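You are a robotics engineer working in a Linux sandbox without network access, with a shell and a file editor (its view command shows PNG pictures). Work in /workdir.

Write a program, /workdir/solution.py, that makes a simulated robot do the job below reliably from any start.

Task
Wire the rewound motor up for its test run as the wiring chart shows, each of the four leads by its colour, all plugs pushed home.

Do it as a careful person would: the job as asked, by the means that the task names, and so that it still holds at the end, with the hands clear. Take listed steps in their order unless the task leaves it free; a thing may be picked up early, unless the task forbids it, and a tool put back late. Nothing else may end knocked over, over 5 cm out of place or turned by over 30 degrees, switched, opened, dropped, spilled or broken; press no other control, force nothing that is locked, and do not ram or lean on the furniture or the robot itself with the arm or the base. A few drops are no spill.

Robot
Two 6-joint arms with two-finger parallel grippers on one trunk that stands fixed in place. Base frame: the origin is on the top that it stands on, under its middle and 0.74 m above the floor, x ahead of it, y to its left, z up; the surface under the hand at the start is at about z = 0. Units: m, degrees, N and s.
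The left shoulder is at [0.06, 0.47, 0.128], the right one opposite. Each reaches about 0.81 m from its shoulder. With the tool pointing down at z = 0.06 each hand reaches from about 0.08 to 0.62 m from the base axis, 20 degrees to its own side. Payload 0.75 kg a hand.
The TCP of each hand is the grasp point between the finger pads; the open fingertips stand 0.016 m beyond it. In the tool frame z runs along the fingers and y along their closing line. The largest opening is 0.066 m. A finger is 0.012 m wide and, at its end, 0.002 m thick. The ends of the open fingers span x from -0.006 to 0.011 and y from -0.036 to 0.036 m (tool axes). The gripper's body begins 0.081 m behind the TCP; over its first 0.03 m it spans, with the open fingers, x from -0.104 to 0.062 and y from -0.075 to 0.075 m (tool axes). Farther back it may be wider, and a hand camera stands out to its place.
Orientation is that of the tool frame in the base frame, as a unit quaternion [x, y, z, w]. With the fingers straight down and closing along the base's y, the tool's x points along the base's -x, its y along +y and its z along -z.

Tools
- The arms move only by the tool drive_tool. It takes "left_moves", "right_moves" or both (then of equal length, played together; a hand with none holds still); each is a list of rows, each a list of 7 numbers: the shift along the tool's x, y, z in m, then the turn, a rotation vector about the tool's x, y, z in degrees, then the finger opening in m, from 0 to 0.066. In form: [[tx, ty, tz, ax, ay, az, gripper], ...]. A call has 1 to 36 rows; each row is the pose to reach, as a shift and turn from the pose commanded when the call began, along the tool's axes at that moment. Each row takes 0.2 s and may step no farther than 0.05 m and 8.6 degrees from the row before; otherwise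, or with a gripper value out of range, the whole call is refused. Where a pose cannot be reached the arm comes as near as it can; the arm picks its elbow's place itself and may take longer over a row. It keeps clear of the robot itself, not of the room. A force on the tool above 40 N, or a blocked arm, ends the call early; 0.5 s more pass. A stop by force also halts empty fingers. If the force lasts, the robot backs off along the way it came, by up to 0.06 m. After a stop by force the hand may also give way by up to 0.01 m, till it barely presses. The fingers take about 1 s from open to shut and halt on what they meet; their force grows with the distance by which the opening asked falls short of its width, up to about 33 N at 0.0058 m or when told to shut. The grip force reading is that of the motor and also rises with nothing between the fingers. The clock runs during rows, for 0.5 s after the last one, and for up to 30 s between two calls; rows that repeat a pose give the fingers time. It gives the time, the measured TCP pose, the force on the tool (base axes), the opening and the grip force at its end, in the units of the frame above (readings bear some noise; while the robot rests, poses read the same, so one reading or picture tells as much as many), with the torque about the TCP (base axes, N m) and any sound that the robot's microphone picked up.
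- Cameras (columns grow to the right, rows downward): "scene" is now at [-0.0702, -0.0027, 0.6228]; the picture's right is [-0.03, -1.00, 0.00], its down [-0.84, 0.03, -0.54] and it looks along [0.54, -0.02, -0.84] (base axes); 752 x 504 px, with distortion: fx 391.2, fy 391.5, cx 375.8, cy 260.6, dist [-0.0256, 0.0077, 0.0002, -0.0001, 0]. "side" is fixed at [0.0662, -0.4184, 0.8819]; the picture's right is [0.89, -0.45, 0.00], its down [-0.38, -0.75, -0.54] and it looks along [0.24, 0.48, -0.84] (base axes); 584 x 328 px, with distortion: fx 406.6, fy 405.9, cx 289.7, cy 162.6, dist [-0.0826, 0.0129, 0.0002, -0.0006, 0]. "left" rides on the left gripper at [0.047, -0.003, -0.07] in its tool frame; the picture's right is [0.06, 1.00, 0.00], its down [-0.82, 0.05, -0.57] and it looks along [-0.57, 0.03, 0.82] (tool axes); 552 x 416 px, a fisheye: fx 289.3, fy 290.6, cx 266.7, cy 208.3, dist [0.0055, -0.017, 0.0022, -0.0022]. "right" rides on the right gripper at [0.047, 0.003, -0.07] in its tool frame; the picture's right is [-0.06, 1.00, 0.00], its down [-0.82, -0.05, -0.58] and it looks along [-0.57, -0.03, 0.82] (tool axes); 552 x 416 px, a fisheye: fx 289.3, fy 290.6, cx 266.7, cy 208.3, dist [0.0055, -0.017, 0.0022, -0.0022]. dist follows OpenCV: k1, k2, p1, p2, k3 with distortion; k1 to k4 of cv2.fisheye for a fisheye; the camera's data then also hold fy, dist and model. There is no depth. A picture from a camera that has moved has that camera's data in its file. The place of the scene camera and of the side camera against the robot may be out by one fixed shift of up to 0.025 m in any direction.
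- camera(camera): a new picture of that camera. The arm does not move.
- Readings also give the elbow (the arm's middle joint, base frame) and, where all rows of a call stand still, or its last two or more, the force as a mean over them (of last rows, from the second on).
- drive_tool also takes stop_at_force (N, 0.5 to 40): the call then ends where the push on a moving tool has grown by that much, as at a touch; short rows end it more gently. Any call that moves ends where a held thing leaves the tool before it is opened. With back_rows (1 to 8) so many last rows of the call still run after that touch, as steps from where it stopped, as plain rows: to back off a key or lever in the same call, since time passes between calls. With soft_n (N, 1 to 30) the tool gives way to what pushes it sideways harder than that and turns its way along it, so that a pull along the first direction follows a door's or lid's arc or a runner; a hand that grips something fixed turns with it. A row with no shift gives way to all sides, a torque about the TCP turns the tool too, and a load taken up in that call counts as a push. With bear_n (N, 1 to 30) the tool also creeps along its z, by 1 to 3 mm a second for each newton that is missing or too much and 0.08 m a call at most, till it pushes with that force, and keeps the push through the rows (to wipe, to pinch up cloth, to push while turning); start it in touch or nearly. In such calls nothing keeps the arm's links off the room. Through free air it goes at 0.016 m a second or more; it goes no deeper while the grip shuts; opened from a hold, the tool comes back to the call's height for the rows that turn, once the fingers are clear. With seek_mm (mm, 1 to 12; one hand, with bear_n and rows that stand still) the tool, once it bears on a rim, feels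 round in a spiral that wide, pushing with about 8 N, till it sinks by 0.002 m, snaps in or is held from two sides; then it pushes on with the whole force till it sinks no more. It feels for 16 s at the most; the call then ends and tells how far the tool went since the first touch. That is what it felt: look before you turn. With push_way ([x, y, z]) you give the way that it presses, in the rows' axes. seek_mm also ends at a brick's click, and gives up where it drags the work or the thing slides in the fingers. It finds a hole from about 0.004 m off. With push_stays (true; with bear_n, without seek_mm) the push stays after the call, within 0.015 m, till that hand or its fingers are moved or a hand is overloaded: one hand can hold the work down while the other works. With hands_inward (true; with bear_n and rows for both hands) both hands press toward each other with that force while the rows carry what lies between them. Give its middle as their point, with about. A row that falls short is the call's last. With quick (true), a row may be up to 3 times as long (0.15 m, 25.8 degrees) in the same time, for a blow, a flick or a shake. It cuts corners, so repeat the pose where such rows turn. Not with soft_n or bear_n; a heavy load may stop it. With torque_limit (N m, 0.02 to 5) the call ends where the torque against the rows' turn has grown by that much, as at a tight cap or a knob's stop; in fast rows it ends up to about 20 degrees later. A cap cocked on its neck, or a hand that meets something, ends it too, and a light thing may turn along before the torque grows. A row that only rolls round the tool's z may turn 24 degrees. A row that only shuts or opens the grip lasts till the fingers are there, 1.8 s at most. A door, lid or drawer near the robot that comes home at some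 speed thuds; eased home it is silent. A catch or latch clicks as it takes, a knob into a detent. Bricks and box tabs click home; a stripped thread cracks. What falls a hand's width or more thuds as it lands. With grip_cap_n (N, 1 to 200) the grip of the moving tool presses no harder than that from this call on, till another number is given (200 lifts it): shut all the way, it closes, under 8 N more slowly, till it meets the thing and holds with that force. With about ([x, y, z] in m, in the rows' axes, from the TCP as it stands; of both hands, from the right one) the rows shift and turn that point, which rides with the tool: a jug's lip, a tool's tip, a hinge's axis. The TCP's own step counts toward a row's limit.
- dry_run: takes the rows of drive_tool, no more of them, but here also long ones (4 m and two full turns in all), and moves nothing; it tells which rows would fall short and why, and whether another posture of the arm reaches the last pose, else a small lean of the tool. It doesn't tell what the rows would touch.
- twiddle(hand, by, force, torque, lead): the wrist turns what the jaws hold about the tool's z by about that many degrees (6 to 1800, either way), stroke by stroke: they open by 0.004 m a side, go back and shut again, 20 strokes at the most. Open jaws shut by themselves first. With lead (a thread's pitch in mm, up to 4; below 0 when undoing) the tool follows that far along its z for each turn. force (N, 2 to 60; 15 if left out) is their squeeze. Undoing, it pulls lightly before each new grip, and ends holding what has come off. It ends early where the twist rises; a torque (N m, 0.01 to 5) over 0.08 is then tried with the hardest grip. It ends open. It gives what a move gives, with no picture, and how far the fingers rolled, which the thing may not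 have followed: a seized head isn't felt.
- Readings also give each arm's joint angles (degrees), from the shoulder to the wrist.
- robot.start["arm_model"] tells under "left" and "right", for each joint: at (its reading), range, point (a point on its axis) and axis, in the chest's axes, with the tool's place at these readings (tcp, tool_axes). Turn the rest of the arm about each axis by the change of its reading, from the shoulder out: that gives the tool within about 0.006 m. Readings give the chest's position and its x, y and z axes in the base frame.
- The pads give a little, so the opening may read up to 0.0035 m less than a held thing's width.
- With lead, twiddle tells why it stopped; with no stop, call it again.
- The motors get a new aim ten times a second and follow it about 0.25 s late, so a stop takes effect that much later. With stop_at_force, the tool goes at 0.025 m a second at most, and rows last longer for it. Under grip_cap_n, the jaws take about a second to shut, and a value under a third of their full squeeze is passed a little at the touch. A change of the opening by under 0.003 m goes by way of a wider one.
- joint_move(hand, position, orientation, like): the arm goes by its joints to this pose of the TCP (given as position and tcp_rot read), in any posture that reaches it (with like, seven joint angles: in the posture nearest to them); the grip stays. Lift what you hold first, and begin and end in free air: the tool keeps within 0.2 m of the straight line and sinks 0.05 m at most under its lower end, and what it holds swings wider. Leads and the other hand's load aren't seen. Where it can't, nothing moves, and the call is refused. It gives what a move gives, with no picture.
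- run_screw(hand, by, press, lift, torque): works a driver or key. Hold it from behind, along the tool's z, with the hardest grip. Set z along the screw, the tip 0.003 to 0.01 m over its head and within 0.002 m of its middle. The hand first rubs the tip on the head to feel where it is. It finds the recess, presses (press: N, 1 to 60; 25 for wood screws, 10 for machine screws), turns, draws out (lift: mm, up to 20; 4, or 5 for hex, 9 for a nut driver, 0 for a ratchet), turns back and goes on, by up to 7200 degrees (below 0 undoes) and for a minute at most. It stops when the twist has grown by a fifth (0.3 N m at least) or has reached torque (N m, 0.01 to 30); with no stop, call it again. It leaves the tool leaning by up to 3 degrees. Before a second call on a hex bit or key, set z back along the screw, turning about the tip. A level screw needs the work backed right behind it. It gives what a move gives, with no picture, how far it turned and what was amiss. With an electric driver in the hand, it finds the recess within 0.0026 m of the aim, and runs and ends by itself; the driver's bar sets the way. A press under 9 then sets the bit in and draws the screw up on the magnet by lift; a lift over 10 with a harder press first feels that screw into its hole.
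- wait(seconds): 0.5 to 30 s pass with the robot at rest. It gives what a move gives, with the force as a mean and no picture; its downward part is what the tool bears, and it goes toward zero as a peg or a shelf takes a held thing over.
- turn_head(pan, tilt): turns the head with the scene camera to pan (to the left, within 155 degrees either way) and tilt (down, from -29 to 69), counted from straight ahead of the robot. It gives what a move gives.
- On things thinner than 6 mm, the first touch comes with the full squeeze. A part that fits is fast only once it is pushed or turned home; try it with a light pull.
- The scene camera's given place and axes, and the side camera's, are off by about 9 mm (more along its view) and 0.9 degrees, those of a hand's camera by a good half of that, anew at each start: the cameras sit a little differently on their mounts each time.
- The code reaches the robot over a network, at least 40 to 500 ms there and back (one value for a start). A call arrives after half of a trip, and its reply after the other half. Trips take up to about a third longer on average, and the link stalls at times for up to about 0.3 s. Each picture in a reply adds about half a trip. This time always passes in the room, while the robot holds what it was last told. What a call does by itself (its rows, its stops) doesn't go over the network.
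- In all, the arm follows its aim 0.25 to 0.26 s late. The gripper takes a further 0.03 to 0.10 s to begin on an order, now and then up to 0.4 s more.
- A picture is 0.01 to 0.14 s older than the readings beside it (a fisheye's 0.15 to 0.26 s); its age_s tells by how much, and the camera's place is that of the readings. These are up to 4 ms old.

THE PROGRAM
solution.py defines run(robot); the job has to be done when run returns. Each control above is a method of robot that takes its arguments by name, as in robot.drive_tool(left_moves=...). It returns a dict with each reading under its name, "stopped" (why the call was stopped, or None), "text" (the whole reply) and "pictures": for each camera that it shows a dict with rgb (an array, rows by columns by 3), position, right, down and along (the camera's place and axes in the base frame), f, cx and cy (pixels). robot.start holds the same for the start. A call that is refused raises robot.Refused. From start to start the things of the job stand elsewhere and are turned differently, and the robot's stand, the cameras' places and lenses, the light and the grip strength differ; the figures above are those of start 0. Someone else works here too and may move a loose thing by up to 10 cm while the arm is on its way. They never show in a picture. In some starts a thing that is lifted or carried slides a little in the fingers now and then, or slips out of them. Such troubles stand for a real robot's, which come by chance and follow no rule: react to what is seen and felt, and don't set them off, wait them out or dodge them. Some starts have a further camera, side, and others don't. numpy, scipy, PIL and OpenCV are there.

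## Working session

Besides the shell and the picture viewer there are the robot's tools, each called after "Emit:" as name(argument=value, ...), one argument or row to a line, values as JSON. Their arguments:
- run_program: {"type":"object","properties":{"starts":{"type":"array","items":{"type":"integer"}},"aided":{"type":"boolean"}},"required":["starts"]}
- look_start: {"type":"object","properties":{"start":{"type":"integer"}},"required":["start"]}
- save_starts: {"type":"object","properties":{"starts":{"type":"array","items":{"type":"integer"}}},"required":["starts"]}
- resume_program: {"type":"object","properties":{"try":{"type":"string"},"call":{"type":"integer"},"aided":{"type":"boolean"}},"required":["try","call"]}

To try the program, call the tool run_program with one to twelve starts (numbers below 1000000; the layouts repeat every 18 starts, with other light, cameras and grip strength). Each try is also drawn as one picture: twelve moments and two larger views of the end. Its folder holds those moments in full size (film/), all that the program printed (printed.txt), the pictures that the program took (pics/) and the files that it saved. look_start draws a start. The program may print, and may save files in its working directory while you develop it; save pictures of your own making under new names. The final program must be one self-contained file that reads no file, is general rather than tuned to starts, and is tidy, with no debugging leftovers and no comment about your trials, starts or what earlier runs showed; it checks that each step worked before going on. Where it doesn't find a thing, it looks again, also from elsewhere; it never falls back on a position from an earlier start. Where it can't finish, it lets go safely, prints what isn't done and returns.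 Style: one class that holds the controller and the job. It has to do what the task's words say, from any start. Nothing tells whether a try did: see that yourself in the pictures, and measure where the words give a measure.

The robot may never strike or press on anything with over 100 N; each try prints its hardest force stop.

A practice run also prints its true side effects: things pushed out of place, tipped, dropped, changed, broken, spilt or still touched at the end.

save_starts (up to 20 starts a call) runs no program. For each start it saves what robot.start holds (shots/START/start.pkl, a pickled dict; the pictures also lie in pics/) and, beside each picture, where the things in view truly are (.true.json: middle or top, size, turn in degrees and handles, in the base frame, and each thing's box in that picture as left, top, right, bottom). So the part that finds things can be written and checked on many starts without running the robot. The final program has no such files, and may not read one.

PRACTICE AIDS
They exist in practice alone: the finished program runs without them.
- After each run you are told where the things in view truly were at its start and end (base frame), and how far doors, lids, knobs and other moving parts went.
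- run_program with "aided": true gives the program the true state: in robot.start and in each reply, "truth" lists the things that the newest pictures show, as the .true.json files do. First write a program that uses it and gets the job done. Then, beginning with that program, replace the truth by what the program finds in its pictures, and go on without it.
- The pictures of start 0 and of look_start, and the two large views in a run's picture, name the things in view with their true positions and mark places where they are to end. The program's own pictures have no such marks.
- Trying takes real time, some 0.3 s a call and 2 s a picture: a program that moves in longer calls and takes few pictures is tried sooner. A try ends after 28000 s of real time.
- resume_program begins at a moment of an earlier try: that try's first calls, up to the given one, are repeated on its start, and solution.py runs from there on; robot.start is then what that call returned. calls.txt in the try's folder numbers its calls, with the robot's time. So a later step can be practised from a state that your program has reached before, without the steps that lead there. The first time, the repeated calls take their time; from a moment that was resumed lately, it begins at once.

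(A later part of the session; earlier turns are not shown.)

View /workdir/v/m1.png

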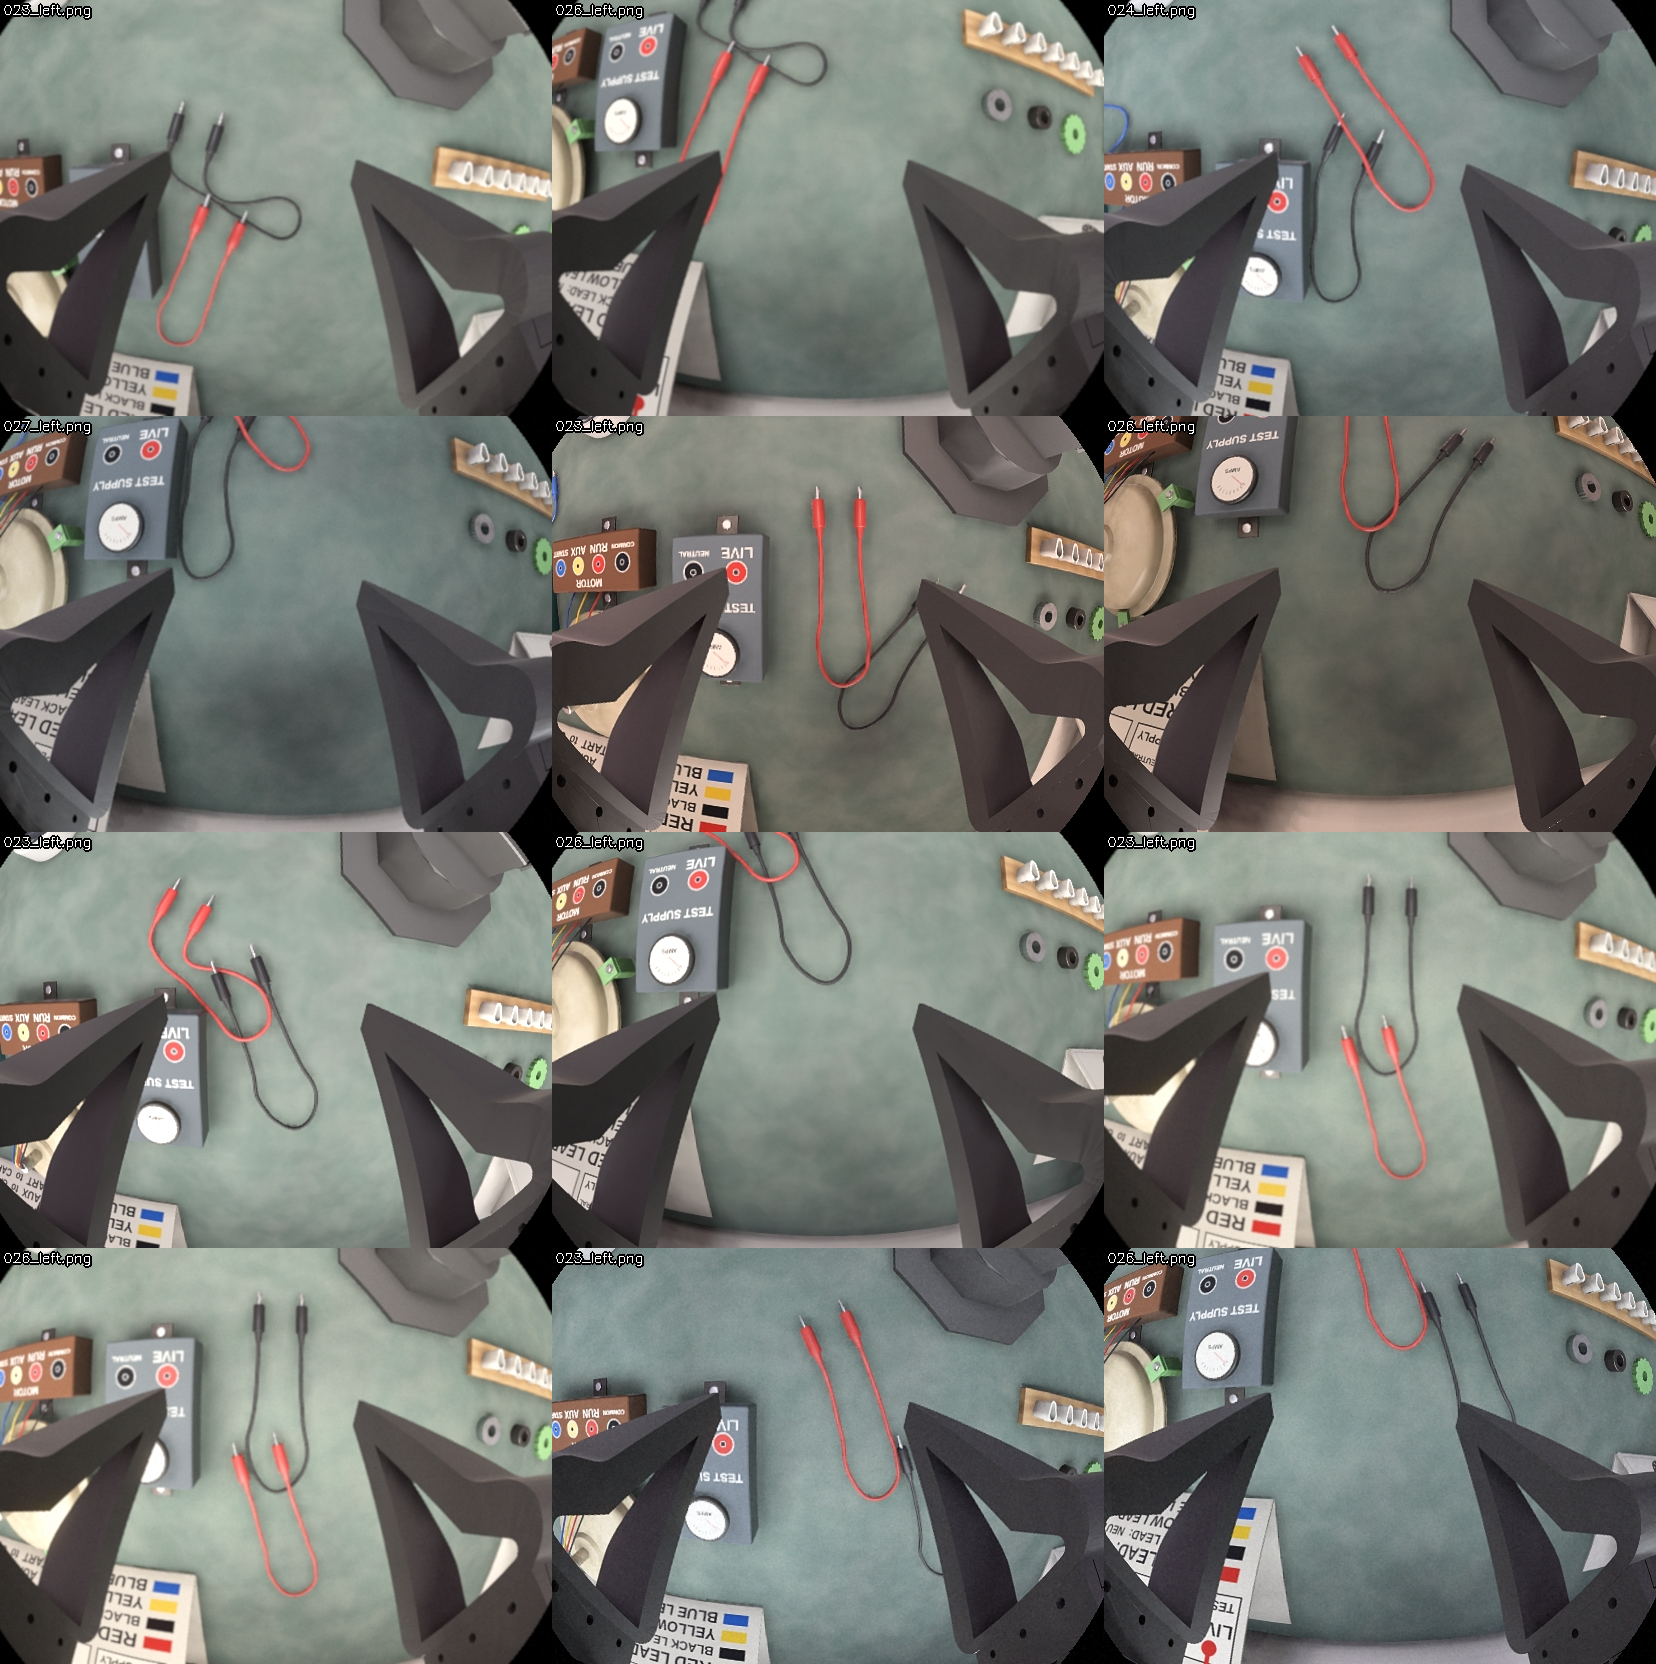

